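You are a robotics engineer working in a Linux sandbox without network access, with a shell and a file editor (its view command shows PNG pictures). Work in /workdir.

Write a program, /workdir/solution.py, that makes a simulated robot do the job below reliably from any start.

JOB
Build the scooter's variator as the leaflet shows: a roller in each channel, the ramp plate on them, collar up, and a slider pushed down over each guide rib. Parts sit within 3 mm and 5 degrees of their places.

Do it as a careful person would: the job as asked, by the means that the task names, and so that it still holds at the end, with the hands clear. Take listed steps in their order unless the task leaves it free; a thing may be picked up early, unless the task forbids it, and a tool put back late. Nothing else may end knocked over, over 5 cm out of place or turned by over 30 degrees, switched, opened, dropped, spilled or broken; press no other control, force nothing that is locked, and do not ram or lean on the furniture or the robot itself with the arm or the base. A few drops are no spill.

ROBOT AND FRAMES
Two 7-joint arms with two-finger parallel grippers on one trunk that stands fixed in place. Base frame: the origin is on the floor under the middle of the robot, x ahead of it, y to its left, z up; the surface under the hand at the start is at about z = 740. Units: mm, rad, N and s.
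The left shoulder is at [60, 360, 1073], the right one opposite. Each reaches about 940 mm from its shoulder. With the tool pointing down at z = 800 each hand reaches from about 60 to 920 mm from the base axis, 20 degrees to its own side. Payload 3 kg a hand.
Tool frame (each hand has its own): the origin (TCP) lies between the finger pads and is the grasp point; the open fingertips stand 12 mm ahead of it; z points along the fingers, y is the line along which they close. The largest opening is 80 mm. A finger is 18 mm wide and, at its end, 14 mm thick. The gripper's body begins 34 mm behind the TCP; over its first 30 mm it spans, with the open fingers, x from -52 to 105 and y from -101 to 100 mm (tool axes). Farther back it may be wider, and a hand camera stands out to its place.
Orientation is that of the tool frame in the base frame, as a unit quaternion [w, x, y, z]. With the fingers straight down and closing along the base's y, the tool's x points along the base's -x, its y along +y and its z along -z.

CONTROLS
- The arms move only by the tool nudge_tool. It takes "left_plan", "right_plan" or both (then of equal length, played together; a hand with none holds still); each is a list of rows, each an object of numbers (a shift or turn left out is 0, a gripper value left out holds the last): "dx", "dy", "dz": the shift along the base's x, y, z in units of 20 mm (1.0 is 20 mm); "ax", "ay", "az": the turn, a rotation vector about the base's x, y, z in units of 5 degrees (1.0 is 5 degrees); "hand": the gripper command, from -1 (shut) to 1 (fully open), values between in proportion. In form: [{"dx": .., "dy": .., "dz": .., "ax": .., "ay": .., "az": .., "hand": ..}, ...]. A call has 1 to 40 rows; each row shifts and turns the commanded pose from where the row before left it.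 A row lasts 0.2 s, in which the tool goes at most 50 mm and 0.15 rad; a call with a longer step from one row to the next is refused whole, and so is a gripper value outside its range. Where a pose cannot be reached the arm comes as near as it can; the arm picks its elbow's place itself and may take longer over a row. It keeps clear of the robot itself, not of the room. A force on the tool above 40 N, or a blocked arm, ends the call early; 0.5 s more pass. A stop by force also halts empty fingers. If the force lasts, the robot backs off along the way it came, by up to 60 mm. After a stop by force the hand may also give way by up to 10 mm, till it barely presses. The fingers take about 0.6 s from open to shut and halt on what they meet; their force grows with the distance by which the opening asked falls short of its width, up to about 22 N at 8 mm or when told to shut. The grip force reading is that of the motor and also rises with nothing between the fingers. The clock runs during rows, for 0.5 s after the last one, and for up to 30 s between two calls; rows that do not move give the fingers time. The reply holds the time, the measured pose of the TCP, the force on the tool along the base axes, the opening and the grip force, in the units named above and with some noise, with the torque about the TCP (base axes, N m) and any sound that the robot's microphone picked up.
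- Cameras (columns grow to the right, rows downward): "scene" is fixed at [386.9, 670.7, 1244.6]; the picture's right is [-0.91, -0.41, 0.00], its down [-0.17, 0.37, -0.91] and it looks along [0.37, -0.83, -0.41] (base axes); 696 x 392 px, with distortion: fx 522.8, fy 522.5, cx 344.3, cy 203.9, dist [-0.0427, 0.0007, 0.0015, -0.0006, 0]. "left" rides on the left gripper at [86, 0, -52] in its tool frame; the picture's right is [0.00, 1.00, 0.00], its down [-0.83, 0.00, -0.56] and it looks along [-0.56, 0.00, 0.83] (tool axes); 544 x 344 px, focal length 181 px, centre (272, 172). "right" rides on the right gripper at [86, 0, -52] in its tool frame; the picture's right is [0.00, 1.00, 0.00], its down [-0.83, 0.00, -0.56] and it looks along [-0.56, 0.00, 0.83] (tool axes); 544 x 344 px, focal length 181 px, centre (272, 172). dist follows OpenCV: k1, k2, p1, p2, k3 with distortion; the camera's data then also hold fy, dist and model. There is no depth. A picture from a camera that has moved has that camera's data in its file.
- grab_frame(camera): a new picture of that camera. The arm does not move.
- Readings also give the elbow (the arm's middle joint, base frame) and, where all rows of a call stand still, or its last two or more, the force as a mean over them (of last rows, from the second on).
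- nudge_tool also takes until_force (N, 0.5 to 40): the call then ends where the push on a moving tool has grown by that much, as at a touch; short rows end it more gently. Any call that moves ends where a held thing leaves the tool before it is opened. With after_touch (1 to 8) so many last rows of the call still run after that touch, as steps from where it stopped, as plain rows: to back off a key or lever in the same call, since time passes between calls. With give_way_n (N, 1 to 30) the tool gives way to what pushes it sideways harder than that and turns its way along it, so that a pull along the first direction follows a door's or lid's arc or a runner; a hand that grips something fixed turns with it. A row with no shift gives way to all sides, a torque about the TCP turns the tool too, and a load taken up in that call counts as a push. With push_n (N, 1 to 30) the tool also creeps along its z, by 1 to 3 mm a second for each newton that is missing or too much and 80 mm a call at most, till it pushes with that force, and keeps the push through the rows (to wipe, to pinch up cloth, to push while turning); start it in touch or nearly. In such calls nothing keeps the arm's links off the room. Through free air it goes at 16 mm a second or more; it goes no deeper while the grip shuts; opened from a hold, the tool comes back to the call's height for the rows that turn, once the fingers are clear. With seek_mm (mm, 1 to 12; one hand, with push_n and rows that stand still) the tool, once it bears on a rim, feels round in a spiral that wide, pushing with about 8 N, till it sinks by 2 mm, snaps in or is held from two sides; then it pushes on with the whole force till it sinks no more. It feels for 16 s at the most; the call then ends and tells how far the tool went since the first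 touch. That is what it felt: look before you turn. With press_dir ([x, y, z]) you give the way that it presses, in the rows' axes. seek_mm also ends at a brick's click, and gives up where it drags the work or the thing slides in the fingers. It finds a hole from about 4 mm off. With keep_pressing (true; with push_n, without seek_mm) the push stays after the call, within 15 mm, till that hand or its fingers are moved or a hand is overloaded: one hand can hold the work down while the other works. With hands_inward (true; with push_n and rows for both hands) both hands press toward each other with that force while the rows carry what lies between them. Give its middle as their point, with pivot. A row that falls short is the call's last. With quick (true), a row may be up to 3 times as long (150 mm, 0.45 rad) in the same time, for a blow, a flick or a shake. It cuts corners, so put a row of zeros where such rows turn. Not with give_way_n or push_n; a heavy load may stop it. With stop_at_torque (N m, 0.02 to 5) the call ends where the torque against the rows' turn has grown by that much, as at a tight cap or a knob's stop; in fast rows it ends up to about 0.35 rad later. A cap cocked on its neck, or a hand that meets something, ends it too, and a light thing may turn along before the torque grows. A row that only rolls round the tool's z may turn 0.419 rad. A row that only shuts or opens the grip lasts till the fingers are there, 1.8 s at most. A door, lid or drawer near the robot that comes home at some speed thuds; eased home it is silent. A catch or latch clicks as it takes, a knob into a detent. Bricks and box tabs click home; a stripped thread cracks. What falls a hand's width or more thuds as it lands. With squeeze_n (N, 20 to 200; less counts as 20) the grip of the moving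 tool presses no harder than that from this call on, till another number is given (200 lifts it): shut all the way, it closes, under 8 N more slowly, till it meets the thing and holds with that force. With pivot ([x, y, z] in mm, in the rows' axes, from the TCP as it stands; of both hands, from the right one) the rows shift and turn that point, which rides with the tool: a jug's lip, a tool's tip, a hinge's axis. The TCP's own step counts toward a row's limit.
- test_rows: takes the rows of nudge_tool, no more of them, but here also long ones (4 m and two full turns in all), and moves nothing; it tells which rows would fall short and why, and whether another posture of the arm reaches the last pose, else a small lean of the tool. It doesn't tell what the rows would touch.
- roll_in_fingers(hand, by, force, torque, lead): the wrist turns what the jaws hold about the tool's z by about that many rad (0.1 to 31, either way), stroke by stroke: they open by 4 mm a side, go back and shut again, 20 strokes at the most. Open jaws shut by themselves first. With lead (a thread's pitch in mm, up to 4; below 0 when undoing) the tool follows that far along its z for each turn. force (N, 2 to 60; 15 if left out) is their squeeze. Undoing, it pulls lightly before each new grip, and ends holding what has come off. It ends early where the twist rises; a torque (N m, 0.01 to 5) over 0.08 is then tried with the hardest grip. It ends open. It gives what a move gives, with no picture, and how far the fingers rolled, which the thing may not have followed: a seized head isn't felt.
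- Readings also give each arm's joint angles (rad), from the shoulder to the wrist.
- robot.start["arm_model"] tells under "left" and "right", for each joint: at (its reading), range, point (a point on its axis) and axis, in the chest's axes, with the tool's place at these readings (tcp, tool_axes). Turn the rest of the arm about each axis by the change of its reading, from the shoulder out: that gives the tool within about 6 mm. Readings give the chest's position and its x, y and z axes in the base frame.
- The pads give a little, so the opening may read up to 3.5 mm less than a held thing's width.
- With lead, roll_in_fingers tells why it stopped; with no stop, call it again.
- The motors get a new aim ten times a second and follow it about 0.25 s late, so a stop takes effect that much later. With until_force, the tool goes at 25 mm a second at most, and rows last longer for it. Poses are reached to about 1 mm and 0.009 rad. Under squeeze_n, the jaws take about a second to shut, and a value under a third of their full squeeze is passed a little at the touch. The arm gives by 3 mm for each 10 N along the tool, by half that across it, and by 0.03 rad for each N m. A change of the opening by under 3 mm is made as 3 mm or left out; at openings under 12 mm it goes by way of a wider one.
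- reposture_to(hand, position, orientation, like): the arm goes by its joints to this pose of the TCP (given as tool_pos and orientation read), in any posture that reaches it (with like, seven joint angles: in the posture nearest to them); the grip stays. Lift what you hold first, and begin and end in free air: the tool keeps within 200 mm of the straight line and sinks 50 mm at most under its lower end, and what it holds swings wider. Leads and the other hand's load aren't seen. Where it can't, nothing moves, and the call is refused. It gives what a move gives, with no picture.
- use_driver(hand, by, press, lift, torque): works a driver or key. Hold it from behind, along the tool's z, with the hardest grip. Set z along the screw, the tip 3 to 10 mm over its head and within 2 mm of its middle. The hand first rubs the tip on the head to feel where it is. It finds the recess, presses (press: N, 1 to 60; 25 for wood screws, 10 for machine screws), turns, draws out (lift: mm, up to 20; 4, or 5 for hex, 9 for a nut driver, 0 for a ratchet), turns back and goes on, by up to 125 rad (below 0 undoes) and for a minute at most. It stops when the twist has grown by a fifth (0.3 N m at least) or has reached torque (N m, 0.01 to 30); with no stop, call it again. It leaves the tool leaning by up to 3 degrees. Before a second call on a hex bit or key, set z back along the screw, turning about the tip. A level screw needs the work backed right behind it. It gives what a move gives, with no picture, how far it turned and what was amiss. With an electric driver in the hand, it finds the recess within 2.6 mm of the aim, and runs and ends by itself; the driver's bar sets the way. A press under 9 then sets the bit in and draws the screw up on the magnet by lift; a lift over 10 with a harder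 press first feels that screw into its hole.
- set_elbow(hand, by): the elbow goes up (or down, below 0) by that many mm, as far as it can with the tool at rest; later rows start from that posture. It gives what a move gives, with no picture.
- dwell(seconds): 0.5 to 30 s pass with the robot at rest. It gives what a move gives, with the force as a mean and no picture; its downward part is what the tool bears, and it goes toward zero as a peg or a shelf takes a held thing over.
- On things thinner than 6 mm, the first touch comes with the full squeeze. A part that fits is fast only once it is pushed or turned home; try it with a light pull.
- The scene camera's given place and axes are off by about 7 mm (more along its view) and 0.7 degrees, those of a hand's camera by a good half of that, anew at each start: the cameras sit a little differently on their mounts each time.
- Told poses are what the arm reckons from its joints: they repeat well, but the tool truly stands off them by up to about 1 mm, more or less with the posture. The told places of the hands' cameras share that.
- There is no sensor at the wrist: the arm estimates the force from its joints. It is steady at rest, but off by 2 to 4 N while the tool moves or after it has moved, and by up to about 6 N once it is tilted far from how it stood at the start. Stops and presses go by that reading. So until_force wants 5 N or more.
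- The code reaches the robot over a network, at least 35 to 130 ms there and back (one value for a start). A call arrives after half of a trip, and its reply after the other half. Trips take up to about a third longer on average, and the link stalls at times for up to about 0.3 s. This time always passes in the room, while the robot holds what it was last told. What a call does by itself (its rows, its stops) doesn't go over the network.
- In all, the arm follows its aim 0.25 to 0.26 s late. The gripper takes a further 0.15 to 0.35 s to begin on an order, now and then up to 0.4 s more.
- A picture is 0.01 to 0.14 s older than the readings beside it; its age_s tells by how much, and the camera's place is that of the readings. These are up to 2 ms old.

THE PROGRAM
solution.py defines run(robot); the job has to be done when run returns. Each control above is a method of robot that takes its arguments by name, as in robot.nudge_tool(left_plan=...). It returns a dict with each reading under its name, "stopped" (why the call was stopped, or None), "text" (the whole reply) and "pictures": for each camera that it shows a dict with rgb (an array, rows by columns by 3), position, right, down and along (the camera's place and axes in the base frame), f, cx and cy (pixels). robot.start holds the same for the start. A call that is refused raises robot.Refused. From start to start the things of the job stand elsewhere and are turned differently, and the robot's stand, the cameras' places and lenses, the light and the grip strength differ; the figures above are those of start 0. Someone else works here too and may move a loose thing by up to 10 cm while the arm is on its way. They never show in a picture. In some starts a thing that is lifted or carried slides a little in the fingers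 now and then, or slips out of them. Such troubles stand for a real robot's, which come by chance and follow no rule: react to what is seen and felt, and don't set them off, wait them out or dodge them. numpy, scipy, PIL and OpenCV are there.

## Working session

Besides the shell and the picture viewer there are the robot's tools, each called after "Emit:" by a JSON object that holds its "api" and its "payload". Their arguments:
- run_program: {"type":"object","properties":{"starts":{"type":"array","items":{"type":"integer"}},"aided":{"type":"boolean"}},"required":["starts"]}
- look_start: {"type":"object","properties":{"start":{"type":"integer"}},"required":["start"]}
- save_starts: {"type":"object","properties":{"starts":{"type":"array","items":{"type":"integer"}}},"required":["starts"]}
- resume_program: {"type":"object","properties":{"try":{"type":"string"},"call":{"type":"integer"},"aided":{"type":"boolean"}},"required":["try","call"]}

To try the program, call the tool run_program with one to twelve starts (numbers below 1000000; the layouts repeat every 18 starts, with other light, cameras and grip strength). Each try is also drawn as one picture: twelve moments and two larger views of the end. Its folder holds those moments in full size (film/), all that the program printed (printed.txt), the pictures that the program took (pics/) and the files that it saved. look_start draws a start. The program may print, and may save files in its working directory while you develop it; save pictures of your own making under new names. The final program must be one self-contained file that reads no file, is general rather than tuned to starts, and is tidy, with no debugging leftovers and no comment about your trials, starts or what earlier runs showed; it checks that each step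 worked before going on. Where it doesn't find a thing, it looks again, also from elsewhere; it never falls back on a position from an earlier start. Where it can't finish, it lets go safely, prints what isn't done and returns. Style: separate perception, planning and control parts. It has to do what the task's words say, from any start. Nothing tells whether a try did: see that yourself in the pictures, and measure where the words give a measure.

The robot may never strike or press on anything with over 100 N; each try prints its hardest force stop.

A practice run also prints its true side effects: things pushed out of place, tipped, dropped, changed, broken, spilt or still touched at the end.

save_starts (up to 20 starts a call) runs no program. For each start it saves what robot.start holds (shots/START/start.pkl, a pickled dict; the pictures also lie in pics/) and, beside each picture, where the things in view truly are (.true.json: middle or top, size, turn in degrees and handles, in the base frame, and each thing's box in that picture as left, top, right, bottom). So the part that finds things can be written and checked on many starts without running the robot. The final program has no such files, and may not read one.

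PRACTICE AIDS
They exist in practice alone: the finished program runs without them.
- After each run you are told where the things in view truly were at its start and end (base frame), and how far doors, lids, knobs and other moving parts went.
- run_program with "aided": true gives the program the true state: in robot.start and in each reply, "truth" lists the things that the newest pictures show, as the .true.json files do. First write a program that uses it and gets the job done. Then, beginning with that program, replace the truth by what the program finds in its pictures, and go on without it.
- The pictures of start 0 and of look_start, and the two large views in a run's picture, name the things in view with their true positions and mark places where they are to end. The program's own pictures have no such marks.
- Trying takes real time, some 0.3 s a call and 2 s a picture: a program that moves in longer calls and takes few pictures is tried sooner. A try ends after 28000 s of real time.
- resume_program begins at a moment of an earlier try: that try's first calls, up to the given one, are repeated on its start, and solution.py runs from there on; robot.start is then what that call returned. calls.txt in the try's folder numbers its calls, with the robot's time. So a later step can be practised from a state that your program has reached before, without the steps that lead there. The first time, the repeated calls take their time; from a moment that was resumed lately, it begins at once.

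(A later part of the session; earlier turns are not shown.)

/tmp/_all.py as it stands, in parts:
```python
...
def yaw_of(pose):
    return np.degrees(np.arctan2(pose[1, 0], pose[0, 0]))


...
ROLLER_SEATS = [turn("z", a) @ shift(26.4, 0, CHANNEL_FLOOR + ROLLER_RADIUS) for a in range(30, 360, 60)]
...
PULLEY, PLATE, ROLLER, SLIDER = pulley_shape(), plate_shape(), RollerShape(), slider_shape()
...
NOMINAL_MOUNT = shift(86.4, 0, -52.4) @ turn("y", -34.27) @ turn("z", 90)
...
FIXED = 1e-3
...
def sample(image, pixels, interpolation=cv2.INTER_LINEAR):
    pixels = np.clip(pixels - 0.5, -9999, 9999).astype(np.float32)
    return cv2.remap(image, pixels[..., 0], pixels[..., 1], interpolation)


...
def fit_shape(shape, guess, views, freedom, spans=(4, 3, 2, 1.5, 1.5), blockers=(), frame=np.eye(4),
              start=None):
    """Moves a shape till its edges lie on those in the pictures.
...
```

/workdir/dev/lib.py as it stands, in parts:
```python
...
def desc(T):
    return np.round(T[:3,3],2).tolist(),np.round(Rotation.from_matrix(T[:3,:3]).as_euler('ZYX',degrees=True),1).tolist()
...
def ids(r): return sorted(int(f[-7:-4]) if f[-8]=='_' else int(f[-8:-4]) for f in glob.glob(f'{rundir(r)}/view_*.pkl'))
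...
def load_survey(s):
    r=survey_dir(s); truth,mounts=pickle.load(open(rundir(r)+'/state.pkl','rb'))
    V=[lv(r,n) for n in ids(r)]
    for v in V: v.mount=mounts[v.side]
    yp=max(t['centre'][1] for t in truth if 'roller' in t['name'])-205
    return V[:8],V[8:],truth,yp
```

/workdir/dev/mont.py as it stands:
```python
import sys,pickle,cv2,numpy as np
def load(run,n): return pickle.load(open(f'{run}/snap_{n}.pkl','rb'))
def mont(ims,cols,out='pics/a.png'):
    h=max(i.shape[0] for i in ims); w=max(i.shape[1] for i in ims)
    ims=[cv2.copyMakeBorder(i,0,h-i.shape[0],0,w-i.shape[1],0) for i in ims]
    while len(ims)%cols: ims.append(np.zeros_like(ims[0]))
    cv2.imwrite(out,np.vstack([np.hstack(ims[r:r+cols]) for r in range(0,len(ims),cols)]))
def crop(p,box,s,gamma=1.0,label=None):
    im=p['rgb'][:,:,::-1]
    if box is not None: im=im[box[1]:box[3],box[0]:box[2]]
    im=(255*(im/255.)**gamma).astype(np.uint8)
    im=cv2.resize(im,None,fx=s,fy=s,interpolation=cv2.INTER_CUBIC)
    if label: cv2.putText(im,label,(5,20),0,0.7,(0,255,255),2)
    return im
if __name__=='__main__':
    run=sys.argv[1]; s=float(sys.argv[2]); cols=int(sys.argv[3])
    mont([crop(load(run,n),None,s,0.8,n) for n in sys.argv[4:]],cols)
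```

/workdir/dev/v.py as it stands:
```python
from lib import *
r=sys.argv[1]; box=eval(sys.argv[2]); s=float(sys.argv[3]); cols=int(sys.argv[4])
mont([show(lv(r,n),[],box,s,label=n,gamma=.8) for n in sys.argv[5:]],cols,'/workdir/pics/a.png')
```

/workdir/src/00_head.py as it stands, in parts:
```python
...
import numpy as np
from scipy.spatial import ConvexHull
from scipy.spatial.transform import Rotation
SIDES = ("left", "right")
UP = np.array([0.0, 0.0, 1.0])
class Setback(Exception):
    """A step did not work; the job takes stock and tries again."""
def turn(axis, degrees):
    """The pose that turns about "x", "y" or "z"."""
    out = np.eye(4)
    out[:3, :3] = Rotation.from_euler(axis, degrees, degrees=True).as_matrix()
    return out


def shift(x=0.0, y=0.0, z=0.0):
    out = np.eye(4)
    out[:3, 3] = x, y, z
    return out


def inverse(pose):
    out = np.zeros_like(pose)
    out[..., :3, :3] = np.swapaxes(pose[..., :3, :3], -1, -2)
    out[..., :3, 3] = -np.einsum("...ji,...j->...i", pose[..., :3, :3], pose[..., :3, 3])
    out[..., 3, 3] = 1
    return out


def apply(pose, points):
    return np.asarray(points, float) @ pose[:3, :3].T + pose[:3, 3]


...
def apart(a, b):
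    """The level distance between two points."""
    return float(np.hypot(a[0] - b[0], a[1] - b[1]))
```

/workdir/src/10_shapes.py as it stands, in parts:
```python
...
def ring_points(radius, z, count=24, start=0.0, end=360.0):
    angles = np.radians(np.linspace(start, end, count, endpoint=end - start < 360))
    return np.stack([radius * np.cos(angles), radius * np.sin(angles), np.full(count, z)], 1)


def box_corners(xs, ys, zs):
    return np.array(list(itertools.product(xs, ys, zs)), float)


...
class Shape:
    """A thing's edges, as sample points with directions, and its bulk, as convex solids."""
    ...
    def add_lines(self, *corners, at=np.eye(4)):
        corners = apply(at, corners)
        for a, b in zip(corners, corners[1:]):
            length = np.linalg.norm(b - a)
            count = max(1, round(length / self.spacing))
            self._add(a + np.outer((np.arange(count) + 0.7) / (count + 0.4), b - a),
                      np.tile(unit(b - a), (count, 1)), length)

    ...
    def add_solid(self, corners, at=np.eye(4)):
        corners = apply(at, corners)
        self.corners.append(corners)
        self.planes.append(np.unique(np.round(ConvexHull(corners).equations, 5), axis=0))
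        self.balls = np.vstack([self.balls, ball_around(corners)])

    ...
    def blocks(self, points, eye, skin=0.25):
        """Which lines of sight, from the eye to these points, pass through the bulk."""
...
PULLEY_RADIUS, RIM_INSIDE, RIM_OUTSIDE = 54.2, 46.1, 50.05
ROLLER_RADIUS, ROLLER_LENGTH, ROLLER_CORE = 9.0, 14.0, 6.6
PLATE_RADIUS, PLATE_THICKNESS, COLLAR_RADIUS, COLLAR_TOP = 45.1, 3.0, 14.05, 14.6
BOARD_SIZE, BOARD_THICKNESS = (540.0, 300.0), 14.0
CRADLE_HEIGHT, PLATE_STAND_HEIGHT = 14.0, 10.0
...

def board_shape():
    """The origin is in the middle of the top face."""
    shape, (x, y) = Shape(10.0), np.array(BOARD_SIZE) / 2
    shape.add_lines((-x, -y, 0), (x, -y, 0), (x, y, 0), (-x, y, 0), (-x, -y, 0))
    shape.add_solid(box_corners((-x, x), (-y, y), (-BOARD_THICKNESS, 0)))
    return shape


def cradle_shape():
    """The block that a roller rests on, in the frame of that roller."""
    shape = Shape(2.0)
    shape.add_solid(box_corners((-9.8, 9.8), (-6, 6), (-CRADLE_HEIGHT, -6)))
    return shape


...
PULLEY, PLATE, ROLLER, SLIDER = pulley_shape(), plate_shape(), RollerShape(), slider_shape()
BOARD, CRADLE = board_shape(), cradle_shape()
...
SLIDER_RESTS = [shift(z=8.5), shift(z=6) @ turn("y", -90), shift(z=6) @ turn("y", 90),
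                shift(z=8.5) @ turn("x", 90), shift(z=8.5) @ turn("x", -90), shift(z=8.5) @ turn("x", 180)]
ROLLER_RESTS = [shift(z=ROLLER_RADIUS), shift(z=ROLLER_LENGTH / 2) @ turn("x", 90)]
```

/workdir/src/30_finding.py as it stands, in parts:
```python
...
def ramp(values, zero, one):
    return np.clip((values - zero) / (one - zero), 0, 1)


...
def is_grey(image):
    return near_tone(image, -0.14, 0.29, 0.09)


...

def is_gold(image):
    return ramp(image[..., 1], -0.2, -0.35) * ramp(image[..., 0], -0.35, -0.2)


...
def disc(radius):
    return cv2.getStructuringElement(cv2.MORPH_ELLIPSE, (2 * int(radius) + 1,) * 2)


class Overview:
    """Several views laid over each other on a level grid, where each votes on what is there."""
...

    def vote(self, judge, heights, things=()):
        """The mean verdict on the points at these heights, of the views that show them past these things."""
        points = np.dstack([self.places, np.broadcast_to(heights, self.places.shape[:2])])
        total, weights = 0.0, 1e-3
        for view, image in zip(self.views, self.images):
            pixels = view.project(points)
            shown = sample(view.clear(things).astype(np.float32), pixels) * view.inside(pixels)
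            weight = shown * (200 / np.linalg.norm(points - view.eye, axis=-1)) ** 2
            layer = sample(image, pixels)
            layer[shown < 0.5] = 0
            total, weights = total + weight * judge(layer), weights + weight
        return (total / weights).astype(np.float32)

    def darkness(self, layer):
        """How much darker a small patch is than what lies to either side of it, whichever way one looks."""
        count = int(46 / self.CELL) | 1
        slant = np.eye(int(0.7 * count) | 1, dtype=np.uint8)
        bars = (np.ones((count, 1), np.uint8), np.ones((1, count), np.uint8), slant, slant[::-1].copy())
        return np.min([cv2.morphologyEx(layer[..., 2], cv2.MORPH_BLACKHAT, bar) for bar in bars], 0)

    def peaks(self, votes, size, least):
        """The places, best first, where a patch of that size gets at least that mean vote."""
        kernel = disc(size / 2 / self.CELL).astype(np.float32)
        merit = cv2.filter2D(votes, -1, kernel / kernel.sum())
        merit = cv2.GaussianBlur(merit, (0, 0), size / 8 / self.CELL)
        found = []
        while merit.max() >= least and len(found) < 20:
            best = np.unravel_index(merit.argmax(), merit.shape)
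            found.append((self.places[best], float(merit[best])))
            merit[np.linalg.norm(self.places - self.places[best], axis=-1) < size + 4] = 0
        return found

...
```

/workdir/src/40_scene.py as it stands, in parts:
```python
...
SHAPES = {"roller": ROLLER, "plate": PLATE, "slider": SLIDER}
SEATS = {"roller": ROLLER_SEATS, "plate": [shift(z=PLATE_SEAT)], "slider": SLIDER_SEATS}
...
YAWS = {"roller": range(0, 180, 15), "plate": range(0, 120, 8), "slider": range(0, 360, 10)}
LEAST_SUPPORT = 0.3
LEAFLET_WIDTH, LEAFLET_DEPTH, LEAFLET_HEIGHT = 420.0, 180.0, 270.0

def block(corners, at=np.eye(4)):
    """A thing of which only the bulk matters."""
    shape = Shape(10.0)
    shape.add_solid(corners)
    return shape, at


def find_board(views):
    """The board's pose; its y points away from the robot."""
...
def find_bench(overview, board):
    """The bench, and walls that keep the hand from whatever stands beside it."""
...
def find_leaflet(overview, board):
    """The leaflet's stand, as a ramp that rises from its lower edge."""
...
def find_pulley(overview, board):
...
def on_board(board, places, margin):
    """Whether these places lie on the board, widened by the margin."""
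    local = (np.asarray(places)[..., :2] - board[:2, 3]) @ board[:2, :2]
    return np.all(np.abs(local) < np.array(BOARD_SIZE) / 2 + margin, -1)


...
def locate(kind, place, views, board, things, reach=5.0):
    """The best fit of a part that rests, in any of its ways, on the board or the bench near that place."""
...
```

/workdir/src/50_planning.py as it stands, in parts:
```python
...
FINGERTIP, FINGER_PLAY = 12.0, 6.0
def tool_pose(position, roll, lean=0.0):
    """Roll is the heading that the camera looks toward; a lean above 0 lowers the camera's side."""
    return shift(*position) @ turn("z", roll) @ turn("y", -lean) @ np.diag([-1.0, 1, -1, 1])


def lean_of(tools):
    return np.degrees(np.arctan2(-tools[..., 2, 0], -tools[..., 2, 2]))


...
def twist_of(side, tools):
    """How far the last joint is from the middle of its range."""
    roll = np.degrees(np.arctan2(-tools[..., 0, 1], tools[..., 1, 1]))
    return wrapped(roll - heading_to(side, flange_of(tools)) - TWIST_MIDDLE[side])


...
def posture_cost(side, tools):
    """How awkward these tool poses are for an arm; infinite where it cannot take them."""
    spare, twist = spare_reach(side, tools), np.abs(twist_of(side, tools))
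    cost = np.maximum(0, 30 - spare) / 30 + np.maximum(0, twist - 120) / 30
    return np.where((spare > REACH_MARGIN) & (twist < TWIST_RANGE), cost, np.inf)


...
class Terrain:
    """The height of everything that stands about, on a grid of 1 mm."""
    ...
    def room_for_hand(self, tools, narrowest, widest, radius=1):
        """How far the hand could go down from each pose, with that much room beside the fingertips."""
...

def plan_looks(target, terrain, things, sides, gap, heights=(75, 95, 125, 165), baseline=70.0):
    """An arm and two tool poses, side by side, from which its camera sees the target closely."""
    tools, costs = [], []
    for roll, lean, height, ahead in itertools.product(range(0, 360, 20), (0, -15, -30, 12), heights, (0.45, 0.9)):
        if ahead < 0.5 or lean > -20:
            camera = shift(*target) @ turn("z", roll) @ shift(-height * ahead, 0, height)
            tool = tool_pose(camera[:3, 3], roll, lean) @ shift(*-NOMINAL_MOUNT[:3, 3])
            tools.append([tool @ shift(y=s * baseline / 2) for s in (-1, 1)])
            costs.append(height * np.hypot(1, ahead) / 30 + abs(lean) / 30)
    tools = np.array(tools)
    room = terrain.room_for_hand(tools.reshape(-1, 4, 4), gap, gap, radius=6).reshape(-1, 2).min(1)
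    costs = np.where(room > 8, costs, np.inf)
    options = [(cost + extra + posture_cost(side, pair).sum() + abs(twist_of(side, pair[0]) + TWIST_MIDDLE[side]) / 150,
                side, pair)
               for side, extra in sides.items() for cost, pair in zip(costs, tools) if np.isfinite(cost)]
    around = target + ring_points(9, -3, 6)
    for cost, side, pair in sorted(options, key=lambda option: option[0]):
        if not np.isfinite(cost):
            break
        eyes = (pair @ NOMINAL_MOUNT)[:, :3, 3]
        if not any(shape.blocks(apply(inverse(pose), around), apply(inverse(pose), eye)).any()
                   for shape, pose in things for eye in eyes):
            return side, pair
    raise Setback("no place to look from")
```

View /workdir/pics/a.png

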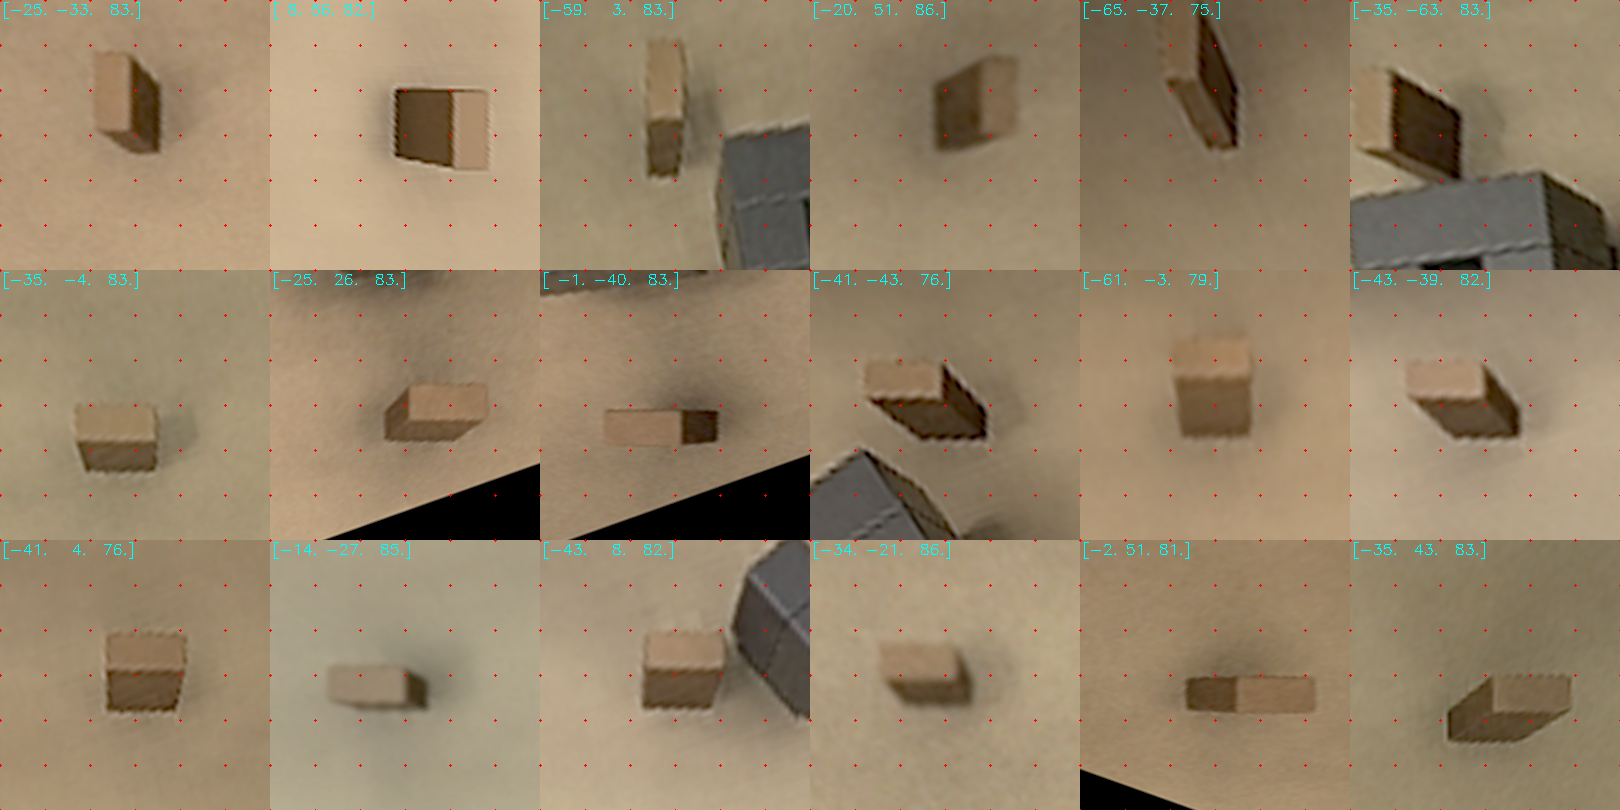

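```bash
cd /workdir; python - <<'EOF'
p='src/10_shapes.py'; s=open(p).read()
old=s[s.index('def board_shape():'):s.index('def cradle_shape():')]
new='''def board_shape():
    """The origin is in the middle of the top face, which carries three pegs."""
    shape, (x, y) = Shape(10.0), np.array(BOARD_SIZE) / 2
    shape.add_lines((-x, -y, 0), (x, -y, 0), (x, y, 0), (-x, y, 0), (-x, -y, 0))
    shape.add_solid(box_corners((-x, x), (-y, y), (-BOARD_THICKNESS, 0)))
    for at in (shift(105, -61.2) @ turn("z", 90), shift(164, -65), shift(211, -65)):
        shape.add_solid(box_corners((-4.2, 4.2), (-2, 2), (0, 9)), at)
    return shape


'''
s=s.replace(old,new); open(p,'w').write(s)
p='src/30_finding.py'; s=open(p).read()
old=s[s.index('    def darkness(self, layer):'):s.index('    def peaks(')]
s=s.replace(old,'')
s=s.replace('''def is_gold(image):''','''def is_slate(image):
    return is_grey(image) * ramp(image[..., 2], -0.1, -0.3)


def is_gold(image):''')
s=s.replace('''            layer = sample(image, pixels)
            layer[shown < 0.5] = 0
            total, weights = total + weight * judge(layer), weights + weight
''','''            total, weights = total + weight * judge(sample(image, pixels)), weights + weight
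''')
s=s.replace('''    def vote(self, judge, heights, things=()):
        """The mean verdict on the points at these heights, of the views that show them past these things."""
        points = np.dstack([self.places, np.broadcast_to(heights, self.places.shape[:2])])''','''    def vote(self, judge, height, things=()):
        """The mean verdict on the points at this height, of the views that show them past these things."""
        points = np.dstack([self.places, np.full(self.places.shape[:2], height)])''')
open(p,'w').write(s)

p='src/40_scene.py'; s=open(p).read()
s=s.replace('''LEAST_SUPPORT = 0.3
''','''# How a part shows from afar: its colour, the height and size of the patch, and the vote that it gets at least.
LOOKS = {"plate": (is_gold, 13, 80, 0.3), "roller": (is_green, 12, 12, 0.35), "slider": (is_slate, 9, 14, 0.2)}
LEAST_SUPPORT = 0.3
''')
s+='''

@dataclass(eq=False)
class Part:
    kind: str
    pose: np.ndarray
    exact: bool = False     # whether it has been seen from close by where it now lies


class Scene:
    """What is where: the furniture, the pulley with what is seated in it, and the loose parts."""

    def __init__(self, views):
        self.board = find_board(views)
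        overview = Overview(views, self.board, self.board[:2, 3], (300, 560))
        self.pulley = find_pulley(overview, self.board)
        self.board[2, 3] = (self.board[2, 3] + self.pulley[2, 3]) / 2
        room = find_bench(overview, self.board) + find_leaflet(overview, self.board)
        heights = Terrain(room).height(overview.places, 8)
        self.open_places = (heights < self.board[2, 3]) * cv2.erode(np.uint8(heights > 0), disc(16))
        self.ground = Terrain(room + [(BOARD, self.board)])
        self.stands, self.loose, self.seated = [], [], {}

    def free_seats(self, kind):
        return [number for number in range(len(SEATS[kind])) if (kind, number) not in self.seated]

    def parts(self, kind):
        return [part for part in self.loose if part.kind == kind]

    def assembly(self):
        return [(PULLEY, self.pulley)] + [(SHAPES[kind], self.pulley @ pose) for (kind, _), pose in self.seated.items()]

    def things(self, without=None):
        return self.assembly() + self.stands + [(SHAPES[part.kind], part.pose)
                                                for part in self.loose if part is not without]

    def terrain(self, without=None):
        return Terrain(self.things(without), self.ground)

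    def free_cradles(self):
        return [pose for shape, pose in self.stands if shape is CRADLE
                and all(apart(pose[:3, 3], part.pose[:3, 3]) > 20 for part in self.loose)]

    def note_stand(self, part):
        """A roller or the plate that lies above the board shows where its stand is."""
        place, height = part.pose[:3, 3], part.pose[2, 3] - self.board[2, 3]
        if part.kind == "roller" and abs(height - CRADLE_HEIGHT) < 2:
            stand = CRADLE, part.pose
        elif part.kind == "plate" and abs(height - PLATE_STAND_HEIGHT) < 3:
            stand = block(np.vstack([ring_points(26, 0), ring_points(26, -PLATE_STAND_HEIGHT)]), part.pose)
        else:
            return
        self.stands = [other for other in self.stands if apart(other[1][:3, 3], place) > 15] + [stand]

    def find_loose(self, views):
        """Finds anew the parts that lie on the board and the bench."""
        overview = Overview(views, self.board, self.board[:2, 3], (300, 560))
        level, self.loose = self.board[2, 3], []
        beside = self.open_places * (np.linalg.norm(overview.places - self.pulley[:2, 3], axis=-1) > RIM_INSIDE)
        for kind, (judge, height, size, least) in LOOKS.items():
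            wanted, things = len(self.free_seats(kind)), self.things()
            if not wanted:
                continue
            screens = [thing for thing in things if thing not in self.stands]
            votes = np.maximum(overview.vote(judge, level + height, screens) * on_board(self.board, overview.places, 6),
                               overview.vote(judge, level + height - BOARD_THICKNESS, screens + [(BOARD, self.board)]))
            fits = [locate(kind, place, views, self.board, screens, max(5, size / 10))
                    for place, _ in overview.peaks(votes * beside, size, least)[:wanted + 3]]
            for fit in sorted(fits, key=lambda fit: -fit.merit):
                if fit.support > LEAST_SUPPORT and len(self.parts(kind)) < wanted and all(
                        apart(fit.pose[:3, 3], part.pose[:3, 3]) > 10 for part in self.loose):
                    self.loose.append(Part(kind, fit.pose))
                    self.note_stand(self.loose[-1])

    def refine(self, part, views):
        """Fits a part anew in close views, and tells whether it is still there."""
        fit = locate(part.kind, part.pose[:3, 3], views, self.board, self.things(part), 6.0)
        if fit.support > LEAST_SUPPORT:
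            part.pose, part.exact = fit.pose, True
            self.note_stand(part)
        return fit.support > LEAST_SUPPORT

    def refit_pulley(self, views, load=()):
        fit = fit_shape(PULLEY, self.pulley, views, (2, 2, 1.5, FIXED, FIXED, 3), (5, 4, 3, 2, 1.5, 1.5),
                        self.things()[1:] + list(load))
        if fit.support < LEAST_SUPPORT:
            raise Setback("the pulley is not where it was")
        self.pulley = fit.pose
'''
s=s.replace("screens = [thing for thing in things if thing not in self.stands]\n","screens = self.assembly() + [(SHAPES[part.kind], part.pose) for part in self.loose]\n").replace("wanted, things = len(self.free_seats(kind)), self.things()","wanted = len(self.free_seats(kind))")
open(p,'w').write(s)

p='src/50_planning.py'; s=open(p).read()
i=s.index('def plan_looks(')
s=s[:i]+'''def camera_pose(eye, roll, lean):
    """The tool's pose that puts the camera there."""
    return tool_pose(eye, roll, lean) @ shift(*-NOMINAL_MOUNT[:3, 3])


def plan_looks(target, terrain, things, starts, gap, baseline=70.0):
    """An arm and two tool poses, side by side, from which its camera sees the target closely.

    starts holds the pose of each arm that may be used.
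    """
    tools, costs = [], []
    for roll, lean, slant, distance in itertools.product(range(0, 360, 20), (12, 0, -15, -30), (-10, 5, 22, 40),
                                                         (85, 105, 135, 175)):
        if 2 <= slant - lean <= 48:
            eye = apply(shift(*target) @ turn("z", roll) @ turn("y", -slant), distance * UP)
            tools.append([camera_pose(eye, roll, lean) @ shift(y=s * baseline / 2) for s in (-1, 1)])
            costs.append(distance / 30 + abs(lean) / 40 + abs(slant - 28) / 40)
    tools = np.array(tools)
    room = terrain.room_for_hand(tools.reshape(-1, 4, 4), gap, gap, radius=6).reshape(-1, 2).min(1)
    options = []
    for side, start in starts.items():
        detour = (np.abs(twist_of(side, tools[:, 0]) - twist_of(side, start)) / 200
                  + np.linalg.norm(tools[:, 0, :3, 3] - start[:3, 3], axis=1) / 400)
        totals = np.where(room > 8, costs, np.inf) + posture_cost(side, tools).sum(1) + detour
        options += [(total, side, pair) for total, pair in zip(totals, tools) if np.isfinite(total)]
    around = target + ring_points(9, -3, 6)
    for _, side, pair in sorted(options, key=lambda option: option[0]):
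        if not any(shape.blocks(apply(inverse(pose), around), apply(inverse(pose), eye)).any()
                   for shape, pose in things for eye in (pair @ NOMINAL_MOUNT)[:, :3, 3]):
            return side, sorted(pair, key=lambda tool: apart(tool[:3, 3], starts[side][:3, 3]))
    raise Setback("there is no place to look from")


def plan_top_view(side, start, eye, terrain, gap):
    """The pose nearest to the start that holds the camera at the eye, looking down."""
    tools = np.array([camera_pose(eye, roll, lean) for roll in range(0, 360, 15) for lean in (-15, -25, -35)])
    costs = posture_cost(side, tools) + np.abs(twist_of(side, tools) - twist_of(side, start)) / 100
    costs[terrain.room_for_hand(tools, gap, gap, radius=6) < 8] = np.inf
    return tools[costs.argmin()] if np.isfinite(costs.min()) else None
'''
open(p,'w').write(s)
EOF
cat > src/55_routes.py <<'EOF'


# --------------------------------------------------------------------------------------
# Planning: grasps, and the routes that take a part to its seat
# --------------------------------------------------------------------------------------

def pad_cover(tool, face):
    """The area of a face, given as points of 1 mm2 each, that lies under the pad."""
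    x, _, z = apply(inverse(tool), face).T
    return np.sum((np.abs(x) < 8.5) & (z < FINGERTIP - 0.3) & (z > -6) & (np.abs(x) + z < 17.7))


def face_points(half_width, half_height, round_off=False):
    x, z = np.meshgrid(np.arange(0.5 - half_width, half_width), np.arange(0.5 - half_height, half_height))
    points = np.stack([x, 0 * x, z], -1).reshape(-1, 3)
    return points[np.hypot(x, z).ravel() < half_width] if round_off else points


def grasps_across(width, frame, face, angles, depths, offsets=(0,), least=40):
    """Grasps that close along the y of frame, turned about it; face is what the pads press on, in that frame."""
    for angle, depth, offset in itertools.product(angles, depths, offsets):
        tool = turn("y", angle) @ tool_pose((offset, 0, FINGERTIP - depth), 0)
        cover = pad_cover(tool, face)
        if cover >= least:
            for end in (0, 180):
                yield frame @ tool @ turn("z", end), width, 150 / cover + abs(offset) / 10


class Grasps:
    """The ways to hold a part: the tool's poses in its frame, the widths, and how poor each hold is."""

    def __init__(self, likenesses, *groups):
        self.likenesses = np.array(likenesses)      # the turns that leave the part looking the same
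        self.tools, self.widths, self.costs = map(np.array, zip(*itertools.chain(*groups)))


AROUND = np.arange(0, 360, 7.5)
GRASPS = {
    "roller": Grasps([turn("z", end) @ turn("y", angle) for end in (0, 180) for angle in range(0, 360, 5)],
                     grasps_across(ROLLER_LENGTH, np.eye(4), face_points(8.5, 8.5, round_off=True), [0],
                                   (-4, -3, -2, -1, 1), (0, -3, 3, -5, 5, -6.5, 6.5), least=30),
                     grasps_across(2 * ROLLER_RADIUS, turn("z", 90), face_points(7, 3), AROUND, (3, 6))),
    "plate": Grasps([turn("z", angle) for angle in (0, 120, 240)],
                    *(grasps_across(2 * COLLAR_RADIUS, shift(z=9.5) @ turn("z", heading), face_points(5, 5),
                                    np.arange(-24, 25, 6), (1, 3.5)) for heading in range(0, 180, 15))),
    "slider": Grasps([np.eye(4)],
                     grasps_across(17, shift(z=4.25), face_points(6, 4), AROUND, (0.5, 2, 3.2, 5.5, 8)),
                     grasps_across(12, shift(z=4.25) @ turn("z", 90), face_points(8.5, 4), AROUND, (0.5, 3, 5.5, 8)))}

# Where the fingers leave a part, in the frame of its seat: a roller falls the last bit into its channel.
RELEASES = {"roller": shift(1.2, 0, 6), "plate": np.eye(4), "slider": shift(z=1)}
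LEG_COST, EASY_LEG, LEAST_ROOM = 3.0, 14.0, 0.8


def crowding(tools, width, terrain):
    """How tight it is for the hand at these poses; infinite where it does not fit."""
    room = terrain.room_for_hand(tools, width, width + FINGER_PLAY)
    costs = np.where(room > LEAST_ROOM, np.maximum(0, 2 - room) / 2, np.inf)
    free = np.isfinite(costs)
    costs[free] += terrain.room_for_hand(tools[free], width, width + FINGER_PLAY, 3) < LEAST_ROOM
    return costs


class Access:
    """What each grasp of a part at one pose costs each arm."""

    def __init__(self, kind, pose, terrain, seat=None):
        grasps = GRASPS[kind]
        self.pose, self.seat = pose, seat
        tools = (pose @ grasps.likenesses)[:, None] @ grasps.tools
        lean = np.abs(lean_of(tools))
        level = (np.abs(tools[..., 2, 1]) < 0.1) & (lean < 53)
        costs = np.full((len(SIDES),) + level.shape, np.inf)
        costs[:, level] = [posture_cost(side, tools[level]) for side in SIDES]
        for width in np.unique(grasps.widths):
            chosen = np.isfinite(costs.min(0)) & (grasps.widths == width)
            costs[:, chosen] += crowding(tools[chosen], width, terrain)
        costs += lean / 30 + (lean / 25) ** 2
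        self.costs, self.turns = costs.min(1), grasps.likenesses[costs.argmin(1)]


@dataclass
class Leg:
    """One carry: which arm takes the part how, and where it puts it."""
    part: Part
    side: str
    width: float
    turn: np.ndarray        # the likeness of the part, where it lies, that the grasp refers to
    grasp: np.ndarray       # the tool in the frame of that likeness
    target: np.ndarray      # the pose of that likeness when it is let go
    seat: int               # the number of the seat, or None for a stop on the way
    cost: float


def cheapest_leg(part, source, targets, onward):
    """The best carry to one of the targets, after each of which the onward cost is still to pay."""
    grasps = GRASPS[part.kind]
    totals = np.array([target.costs + rest for target, rest in zip(targets, onward)]) + source.costs + grasps.costs
    number, side, grasp = np.unravel_index(totals.argmin(), totals.shape)
    target = targets[number]
    return Leg(part, SIDES[side], grasps.widths[grasp], source.turns[side, grasp], grasps.tools[grasp],
               target.pose @ target.turns[side, grasp], target.seat, totals.min() + LEG_COST)


def stopping_poses(part, scene, terrain):
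    """Where a part can be set down to be taken anew: on a free cradle, or along the board's near edge."""
    if part.kind == "roller" and scene.free_cradles():
        return scene.free_cradles()
    spots = apply(scene.board, box_corners(np.linspace(-240, 240, 13), [22 - BOARD_SIZE[1] / 2], [0]))
    spots = sorted(spots[terrain.height(spots, 32) < scene.board[2, 3] + 1], key=lambda spot: abs(spot[1]))[:5]
    rests = {"roller": ROLLER_RESTS[:1], "plate": [np.eye(4)], "slider": SLIDER_RESTS[:5]}[part.kind]
    return [shift(*spot) @ turn("z", yaw) @ rest for spot in spots for rest in rests for yaw in range(0, 360, 30)]


def relayed_leg(part, source, seats, scene):
    """The first carry of the best route that sets the part down on the way, up to three times."""
    terrain = scene.terrain(part)
    stops = [Access(part.kind, pose, terrain) for pose in stopping_poses(part, scene, terrain)]
    if not stops:
        return None
    table, finish = np.array([stop.costs for stop in stops]), np.min([seat.costs for seat in seats], 0)
    for _ in range(3):
        onward = (table + finish + GRASPS[part.kind].costs).min((1, 2)) + LEG_COST
        finish = np.minimum(finish, (table + onward[:, None, None]).min(0))
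    return cheapest_leg(part, source, stops, onward)


def plan_leg(kind, scene):
    """The next carry. Parts and seats are paired off, and the tightest direct carry goes first."""
    parts, terrain = scene.parts(kind), scene.terrain()
    sources = [Access(kind, part.pose, scene.terrain(part)) for part in parts]
    seats = [Access(kind, scene.pulley @ SEATS[kind][number] @ RELEASES[kind], terrain, number)
             for number in scene.free_seats(kind)]
    direct = [[cheapest_leg(part, source, [seat], [0]) for seat in seats] for part, source in zip(parts, sources)]
    pairs = zip(*linear_sum_assignment([[min(leg.cost, 2 * EASY_LEG) for leg in legs] for legs in direct]))
    legs = [direct[i][j] for i, j in pairs]
    if any(leg.cost < EASY_LEG for leg in legs):
        return max((leg for leg in legs if leg.cost < EASY_LEG), key=lambda leg: leg.cost)
    for part, source, own in zip(parts, sources, direct):
        best = min(filter(None, own + [relayed_leg(part, source, seats, scene)]), key=lambda leg: leg.cost)
        if np.isfinite(best.cost):
            return best
    raise Setback(f"no {kind} can be brought to a seat")
EOF
sed -i 's/^from scipy.spatial import ConvexHull/from scipy.optimize import linear_sum_assignment\nfrom scipy.spatial import ConvexHull/' src/00_head.py
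cat > dev/t11.py <<'EOF'
from lib import *
import time
def restof(T): return int(np.argmin([np.linalg.norm(T[2,:3]-r[2,:3]) for r in SLIDER_RESTS]))
for s in map(int,sys.argv[1:]) if sys.argv[1:] else range(18):
    V,C,truth,yp=load_survey(s); t=time.time()
    sc=Scene(V); sc.find_loose(V)
    S=[np.array(x['centre']) for x in truth if 'slider' in x['name']][:3]
    print('==',s,'yp',yp,[len(sc.parts(k)) for k in SEATS],len(sc.stands),'%.1fs'%(time.time()-t))
    for p in sc.parts('slider'):
        i=int(np.argmin([apart(p.pose[:3,3],x) for x in S])); r0=restof(p.pose); ok=sc.refine(p,C[2*i:2*i+2]); print('   slider',r0,ok,restof(p.pose),desc(p.pose))
    for p in sc.parts('roller'):
        p.pose=shift(round((p.pose[0,3]-719)/80)*80+719,round((p.pose[1,3]-yp-95)/55)*55+95+yp,768)@turn('z',90); sc.note_stand(p)
    for kind in SEATS:
        n=0
        while sc.free_seats(kind) and n<10:
            t=time.time(); n+=1
            try: leg=plan_leg(kind,sc)
            except Setback as e: print('   FAIL',e); break
            a=leg.part.pose@leg.turn@leg.grasp; b=leg.target@leg.grasp
            if kind=='slider' or leg.seat is None or leg.cost>11: print('  ',kind,leg.side,'w',leg.width,np.round(leg.part.pose[:3,3]),'lean %.0f->%.0f'%(lean_of(a),lean_of(b)),'seat',leg.seat,np.round(leg.target[:3,3]) if leg.seat is None else '','cost %.1f'%leg.cost,'%.1fs'%(time.time()-t))
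            if leg.seat is None: leg.part.pose=leg.target@inverse(leg.turn) if kind!='roller' else shift(*leg.target[:3,3])@turn('z',90)
            else: sc.loose.remove(leg.part); sc.seated[kind,leg.seat]=SEATS[kind][leg.seat]
EOF
cd dev; timeout 550 python -u t11.py 0 8 17
```

```text
== 0 yp -50.0 [6, 1, 3] 7 8.1s
   slider 0 True 0 ([620.4, -4.27, 762.59], [-110.8, -0.0, -0.0])
   slider 0 True 0 ([762.3, 84.0, 762.92], [179.1, -0.0, -0.0])
   slider 0 True 0 ([859.96, -117.18, 762.21], [3.8, -0.0, -0.0])
   roller left w 14.0 [799.  45. 768.] lean 10->35 seat 5  cost 11.3 1.4s
   roller right w 14.0 [719. 155. 768.] lean 20->-5 seat 0  cost 12.3 1.2s
   roller right w 14.0 [719. 100. 768.] lean 5->-0 seat 4  cost 11.1 0.7s
   slider right w 17 [620.  -4. 763.] lean 7->7 seat 1  cost 6.8 0.2s
   slider left w 12 [762.  84. 763.] lean -0->-0 seat None [616. -10. 762.] cost 9.0 2.4s
   slider right w 17 [616. -10. 762.] lean -0->0 seat 2  cost 4.9 0.1s
   FAIL no slider can be brought to a seat
== 8 yp -150.0 [6, 1, 3] 6 8.7s
   slider 0 True 0 ([669.23, -23.09, 762.94], [153.3, 0.0, 0.0])
   slider 4 True 4 ([564.38, -406.65, 748.68], [108.4, 0.0, -90.0])
   slider 0 True 0 ([710.39, -409.27, 762.21], [-63.6, -0.0, -0.0])
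   roller right w 14.0 [799.   0. 768.] lean -40->0 seat 1  cost 12.3 1.5s
   roller right w 14.0 [799. -55. 768.] lean 5->-0 seat 0  cost 11.7 1.2s
   roller left w 14.0 [799.  55. 768.] lean 5->-0 seat None [719.   0. 768.] cost 15.0 0.8s
   slider right w 17 [669. -23. 763.] lean -0->-0 seat 0  cost 4.8 0.2s
   slider right w 17 [ 710. -409.  762.] lean 0->-0 seat 2  cost 4.8 0.2s
   slider right w 12 [ 564. -407.  749.] lean 45->-45 seat None [615.  10. 761.] cost 18.8 2.6s
   slider right w 17 [615.  10. 761.] lean -0->0 seat 1  cost 4.8 0.1s
== 17 yp -50.0 [6, 1, 3] 7 7.7s
   slider 0 True 0 ([638.36, -16.17, 762.95], [65.7, 0.0, -0.0])
   slider 0 True 0 ([600.8, -78.23, 763.36], [142.7, 0.0, 0.0])
   slider 3 True 3 ([585.76, 21.57, 749.53], [175.2, 0.0, 90.0])
   roller right w 14.0 [719. 155. 768.] lean 20->-5 seat 0  cost 12.3 1.1s
   FAIL no roller can be brought to a seat
   slider right w 17 [601. -78. 763.] lean -0->0 seat 1  cost 4.8 0.2s
   slider right w 12 [638. -16. 763.] lean 0->-0 seat None [616. -10. 763.] cost 9.0 2.5s
   slider right w 17 [616. -10. 763.] lean -0->-0 seat 2  cost 4.9 0.1s
   FAIL no slider can be brought to a seat
```

```bash
cd /workdir; python - <<'EOF'
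p='dev/t11.py'; s=open(p).read()
s=s.replace("""            except Setback as e: print('   FAIL',e); break""","""            except Setback as e:
                print('   FAIL',e); G=GRASPS[kind]
                for nm,a in [('part',Access(kind,p.pose,sc.terrain(p))) for p in sc.parts(kind)]+[('seat%d'%k,Access(kind,sc.pulley@SEATS[kind][k]@RELEASES[kind],sc.terrain())) for k in sc.free_seats(kind)]:
                    for i in (0,1):
                        ok=np.nonzero(np.isfinite(a.costs[i]))[0]; T=a.pose@a.turns[i,ok]@G.tools[ok]
                        print('      ',nm,np.round(a.pose[:3,3]),SIDES[i],len(ok),sorted({(int(G.widths[g]),int(round(yaw_of(t@turn('y',180)))),int(round(lean_of(t)))) for g,t in zip(ok,T)})[:14])
                break""")
open(p,'w').write(s)
EOF
cd dev; timeout 550 python -u t11.py 0 17
```

```text
== 0 yp -50.0 [6, 1, 3] 7 8.7s
   slider 0 True 0 ([620.4, -4.27, 762.59], [-110.8, -0.0, -0.0])
   slider 0 True 0 ([762.3, 84.0, 762.92], [179.1, -0.0, -0.0])
   slider 0 True 0 ([859.96, -117.18, 762.21], [3.8, -0.0, -0.0])
   roller left w 14.0 [799.  45. 768.] lean 10->35 seat 5  cost 11.3 1.4s
   roller right w 14.0 [719. 155. 768.] lean 20->-5 seat 0  cost 12.3 1.2s
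   roller right w 14.0 [719. 100. 768.] lean 5->-0 seat 4  cost 11.1 0.8s
   slider right w 17 [620.  -4. 763.] lean 7->7 seat 1  cost 6.8 0.2s
   slider left w 12 [762.  84. 763.] lean -0->-0 seat None [616. -10. 762.] cost 9.0 2.7s
   slider right w 17 [616. -10. 762.] lean -0->0 seat 2  cost 4.9 0.1s
   FAIL no slider can be brought to a seat
       part [ 860. -117.  762.] left 0 []
       part [ 860. -117.  762.] right 0 []
       seat0 [788. -17. 811.] left 0 []
       seat0 [788. -17. 811.] right 8 [(17, 60, 7), (17, 60, 15), (17, 60, 22), (17, 60, 30)]
== 17 yp -50.0 [6, 1, 3] 7 8.3s
   slider 0 True 0 ([638.36, -16.17, 762.95], [65.7, 0.0, -0.0])
   slider 0 True 0 ([600.8, -78.23, 763.36], [142.7, 0.0, 0.0])
   slider 3 True 3 ([585.76, 21.57, 749.53], [175.2, 0.0, 90.0])
   roller right w 14.0 [719. 155. 768.] lean 20->-5 seat 0  cost 12.3 1.2s
   FAIL no roller can be brought to a seat
       part [799. 100. 768.] left 78 [(14, -90, 0), (18, -180, 0), (18, -179, -8), (18, -179, -7), (18, 0, 0), (18, 1, 7), (18, 1, 8), (18, 180, 0)]
       part [799. 100. 768.] right 0 []
       seat4 [793. -64. 805.] left 0 []
       seat4 [793. -64. 805.] right 0 []
   slider right w 17 [601. -78. 763.] lean -0->0 seat 1  cost 4.8 0.2s
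   slider right w 12 [638. -16. 763.] lean 0->-0 seat None [616. -10. 763.] cost 9.0 2.5s
   slider right w 17 [616. -10. 763.] lean -0->-0 seat 2  cost 4.9 0.1s
   FAIL no slider can be brought to a seat
       part [586.  22. 750.] left 0 []
       part [586.  22. 750.] right 0 []
       seat0 [789. -17. 812.] left 0 []
       seat0 [789. -17. 812.] right 8 [(17, 59, 7), (17, 59, 15), (17, 59, 22), (17, 59, 30)]
```

```bash
cd /workdir/dev; cat > t12.py <<'EOF'
from lib import *
G=GRASPS['roller']
for yp in (-50,):
  P=shift(769.3,yp+.4,754)@turn('z',60)
  for k in (4,0,5):
    for full in (0,1):
        ter=Terrain([(BOARD,shift(744,yp,754)@turn('z',-90)),(PULLEY,P)]+[(ROLLER,P@ROLLER_SEATS[j]) for j in range(6) if j!=k and full])
        pose=P@ROLLER_SEATS[k]@RELEASES['roller']
        T=((pose@G.likenesses)[:,None]@G.tools[G.widths==14]).reshape(-1,4,4); c=np.tile(G.costs[G.widths==14],len(G.likenesses))
        ok=np.abs(lean_of(T))<45; ok&=T[:,2,2]<0; T=T[ok]; c=c[ok]
        pc=posture_cost('right',T); ok=np.isfinite(pc); T=T[ok]; c=c[ok]; pc=pc[ok]
        for play in (6,3.5):
            room=ter.room_for_hand(T,14,14+play)
            o=np.argsort(c+pc+np.abs(lean_of(T))/30+100*(room<.8)); seen=[];
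            for i in o:
                L=inverse(pose)@T[i]; d=(int(round(yaw_of(T[i]@turn('y',180)))),int(round(lean_of(T[i]))),tuple(np.round(apply(L,[0,0,12])[[0,2]],1).tolist()),round(float(room[i]),1),round(float(c[i]),1))
                if d not in seen and room[i]>.8: seen.append(d)
            print(k,'full',full,'play',play,len(seen),seen[:5])
EOF
python t12.py
```

```text
4 full 0 play 6 44 [(150, 0, (-5.0, 1.0), 1.3, 2.8), (-30, 0, (-5.0, 1.0), 1.3, 2.8), (150, -15, (-3.4, 1.2), 1.6, 2.8), (-30, 5, (-5.2, 1.6), 1.3, 3.4), (150, -5, (-5.2, 1.6), 1.3, 3.4)]
4 full 0 play 3.5 41 [(150, 0, (-5.0, 1.0), 1.3, 2.8), (-30, 0, (-5.0, 1.0), 1.3, 2.8), (-30, 5, (-5.2, 1.6), 1.3, 3.4), (150, -5, (-5.2, 1.6), 1.3, 3.4), (150, 0, (-5.0, 2.0), 2.3, 3.4)]
4 full 1 play 6 2 [(150, 0, (-5.0, 4.0), 1.2, 5.5), (-30, 0, (-5.0, 4.0), 1.2, 5.5)]
4 full 1 play 3.5 2 [(150, 0, (-5.0, 4.0), 1.2, 5.5), (-30, 0, (-5.0, 4.0), 1.2, 5.5)]
0 full 0 play 6 25 [(90, 0, (-5.0, 1.0), 1.3, 2.8), (90, 15, (-3.4, 1.2), 1.6, 2.8), (90, 5, (-5.2, 1.6), 1.3, 3.4), (90, 0, (-5.0, 2.0), 2.3, 3.4), (90, 0, (-6.5, 1.0), 1.3, 3.5)]
0 full 0 play 3.5 24 [(90, 0, (-5.0, 1.0), 1.3, 2.8), (90, 5, (-5.2, 1.6), 1.3, 3.4), (90, 0, (-5.0, 2.0), 2.3, 3.4), (90, 0, (-6.5, 1.0), 1.3, 3.5), (90, 15, (-3.7, 2.1), 1.5, 3.4)]
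0 full 1 play 6 2 [(90, -5, (-6.2, 3.6), 1.0, 5.1), (90, 0, (-5.0, 4.0), 1.2, 5.5)]
0 full 1 play 3.5 2 [(90, -5, (-6.2, 3.6), 1.0, 5.1), (90, 0, (-5.0, 4.0), 1.2, 5.5)]
5 full 0 play 6 30 [(30, 5, (-5.2, 1.6), 1.3, 3.4), (30, 15, (-3.7, 2.1), 1.5, 3.4), (30, 0, (-6.5, 1.0), 1.3, 3.5), (30, 5, (-6.6, 1.4), 1.2, 4.1), (-150, -5, (-5.2, 1.6), 1.3, 3.4)]
5 full 0 play 3.5 28 [(30, 5, (-5.2, 1.6), 1.3, 3.4), (30, 15, (-3.7, 2.1), 1.5, 3.4), (30, 0, (-6.5, 1.0), 1.3, 3.5), (30, 5, (-6.6, 1.4), 1.2, 4.1), (-150, -5, (-5.2, 1.6), 1.3, 3.4)]
5 full 1 play 6 0 []
5 full 1 play 3.5 0 []
```

```bash
cd /workdir/dev; grep -n "==\|held" ../runs/008_start0/trace.txt | head -30; python v.py 8 "(150,130,400,330)" 2 3 $(python -c "
from lib import *
print(*ids(8)[6:18])")
```

```text
21:== roller 3 2 ('left', 6.426485621853159, ([-3.0, 0.0, 14.0], [180.0, 0.0, 180.0]))
31:held ([-3.1, 0.2, 13.9], [180.0, 0.1, -180.0]) planned ([-3.0, -0.0, 14.0], [180.0, 0.0, 180.0])
51:== roller 4 1 None
52:== roller 5 5 ('left', 4.684889290222462, ([-5.0, 0.0, 13.0], [0.0, 0.0, 180.0]))
61:held ([4.7, -0.3, 13.3], [0.1, 0.2, 180.0]) planned ([5.0, 0.0, 13.0], [0.0, 0.0, 180.0])
84:== roller 2 0 ('right', 9.350596710022494, ([6.5, 0.0, 15.0], [180.0, 0.0, 180.0]))
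94:held ([6.5, -0.7, 15.8], [-179.9, -0.0, 179.9]) planned ([6.5, -0.0, 15.0], [180.0, 0.0, 180.0])
124:== roller 1 3 ('right', 8.380408880253306, ([5.0, 0.0, 16.0], [0.0, 0.0, 180.0]))
133:held ([-5.2, -0.2, 16.8], [0.1, -0.1, -180.0]) planned ([-5.0, -0.0, 16.0], [0.0, 0.0, 180.0])
157:== roller 0 4 ('right', 7.611820808001408, ([-5.0, 0.0, 16.0], [180.0, 0.0, 180.0]))
167:held ([-5.4, -0.1, 16.9], [-180.0, 0.2, -180.0]) planned ([-5.0, -0.0, 16.0], [180.0, 0.0, 180.0])
192:== plate
203:held ([-0.3, 0.2, 18.0], [-165.0, -0.0, -180.0]) planned ([-0.0, -0.0, 18.0], [-165.0, 0.0, -180.0])
222:== slider 0 ('right', 3.6694880642627625, ([1.5, 0.0, 15.7], [0.0, 7.5, 180.0]))
231:held ([0.6, 0.0, 15.6], [-0.2, 7.5, -179.9]) planned ([0.6, 0.0, 15.7], [0.0, 7.5, 180.0])
264:== slider 2 None
265:== slider 1 None
```

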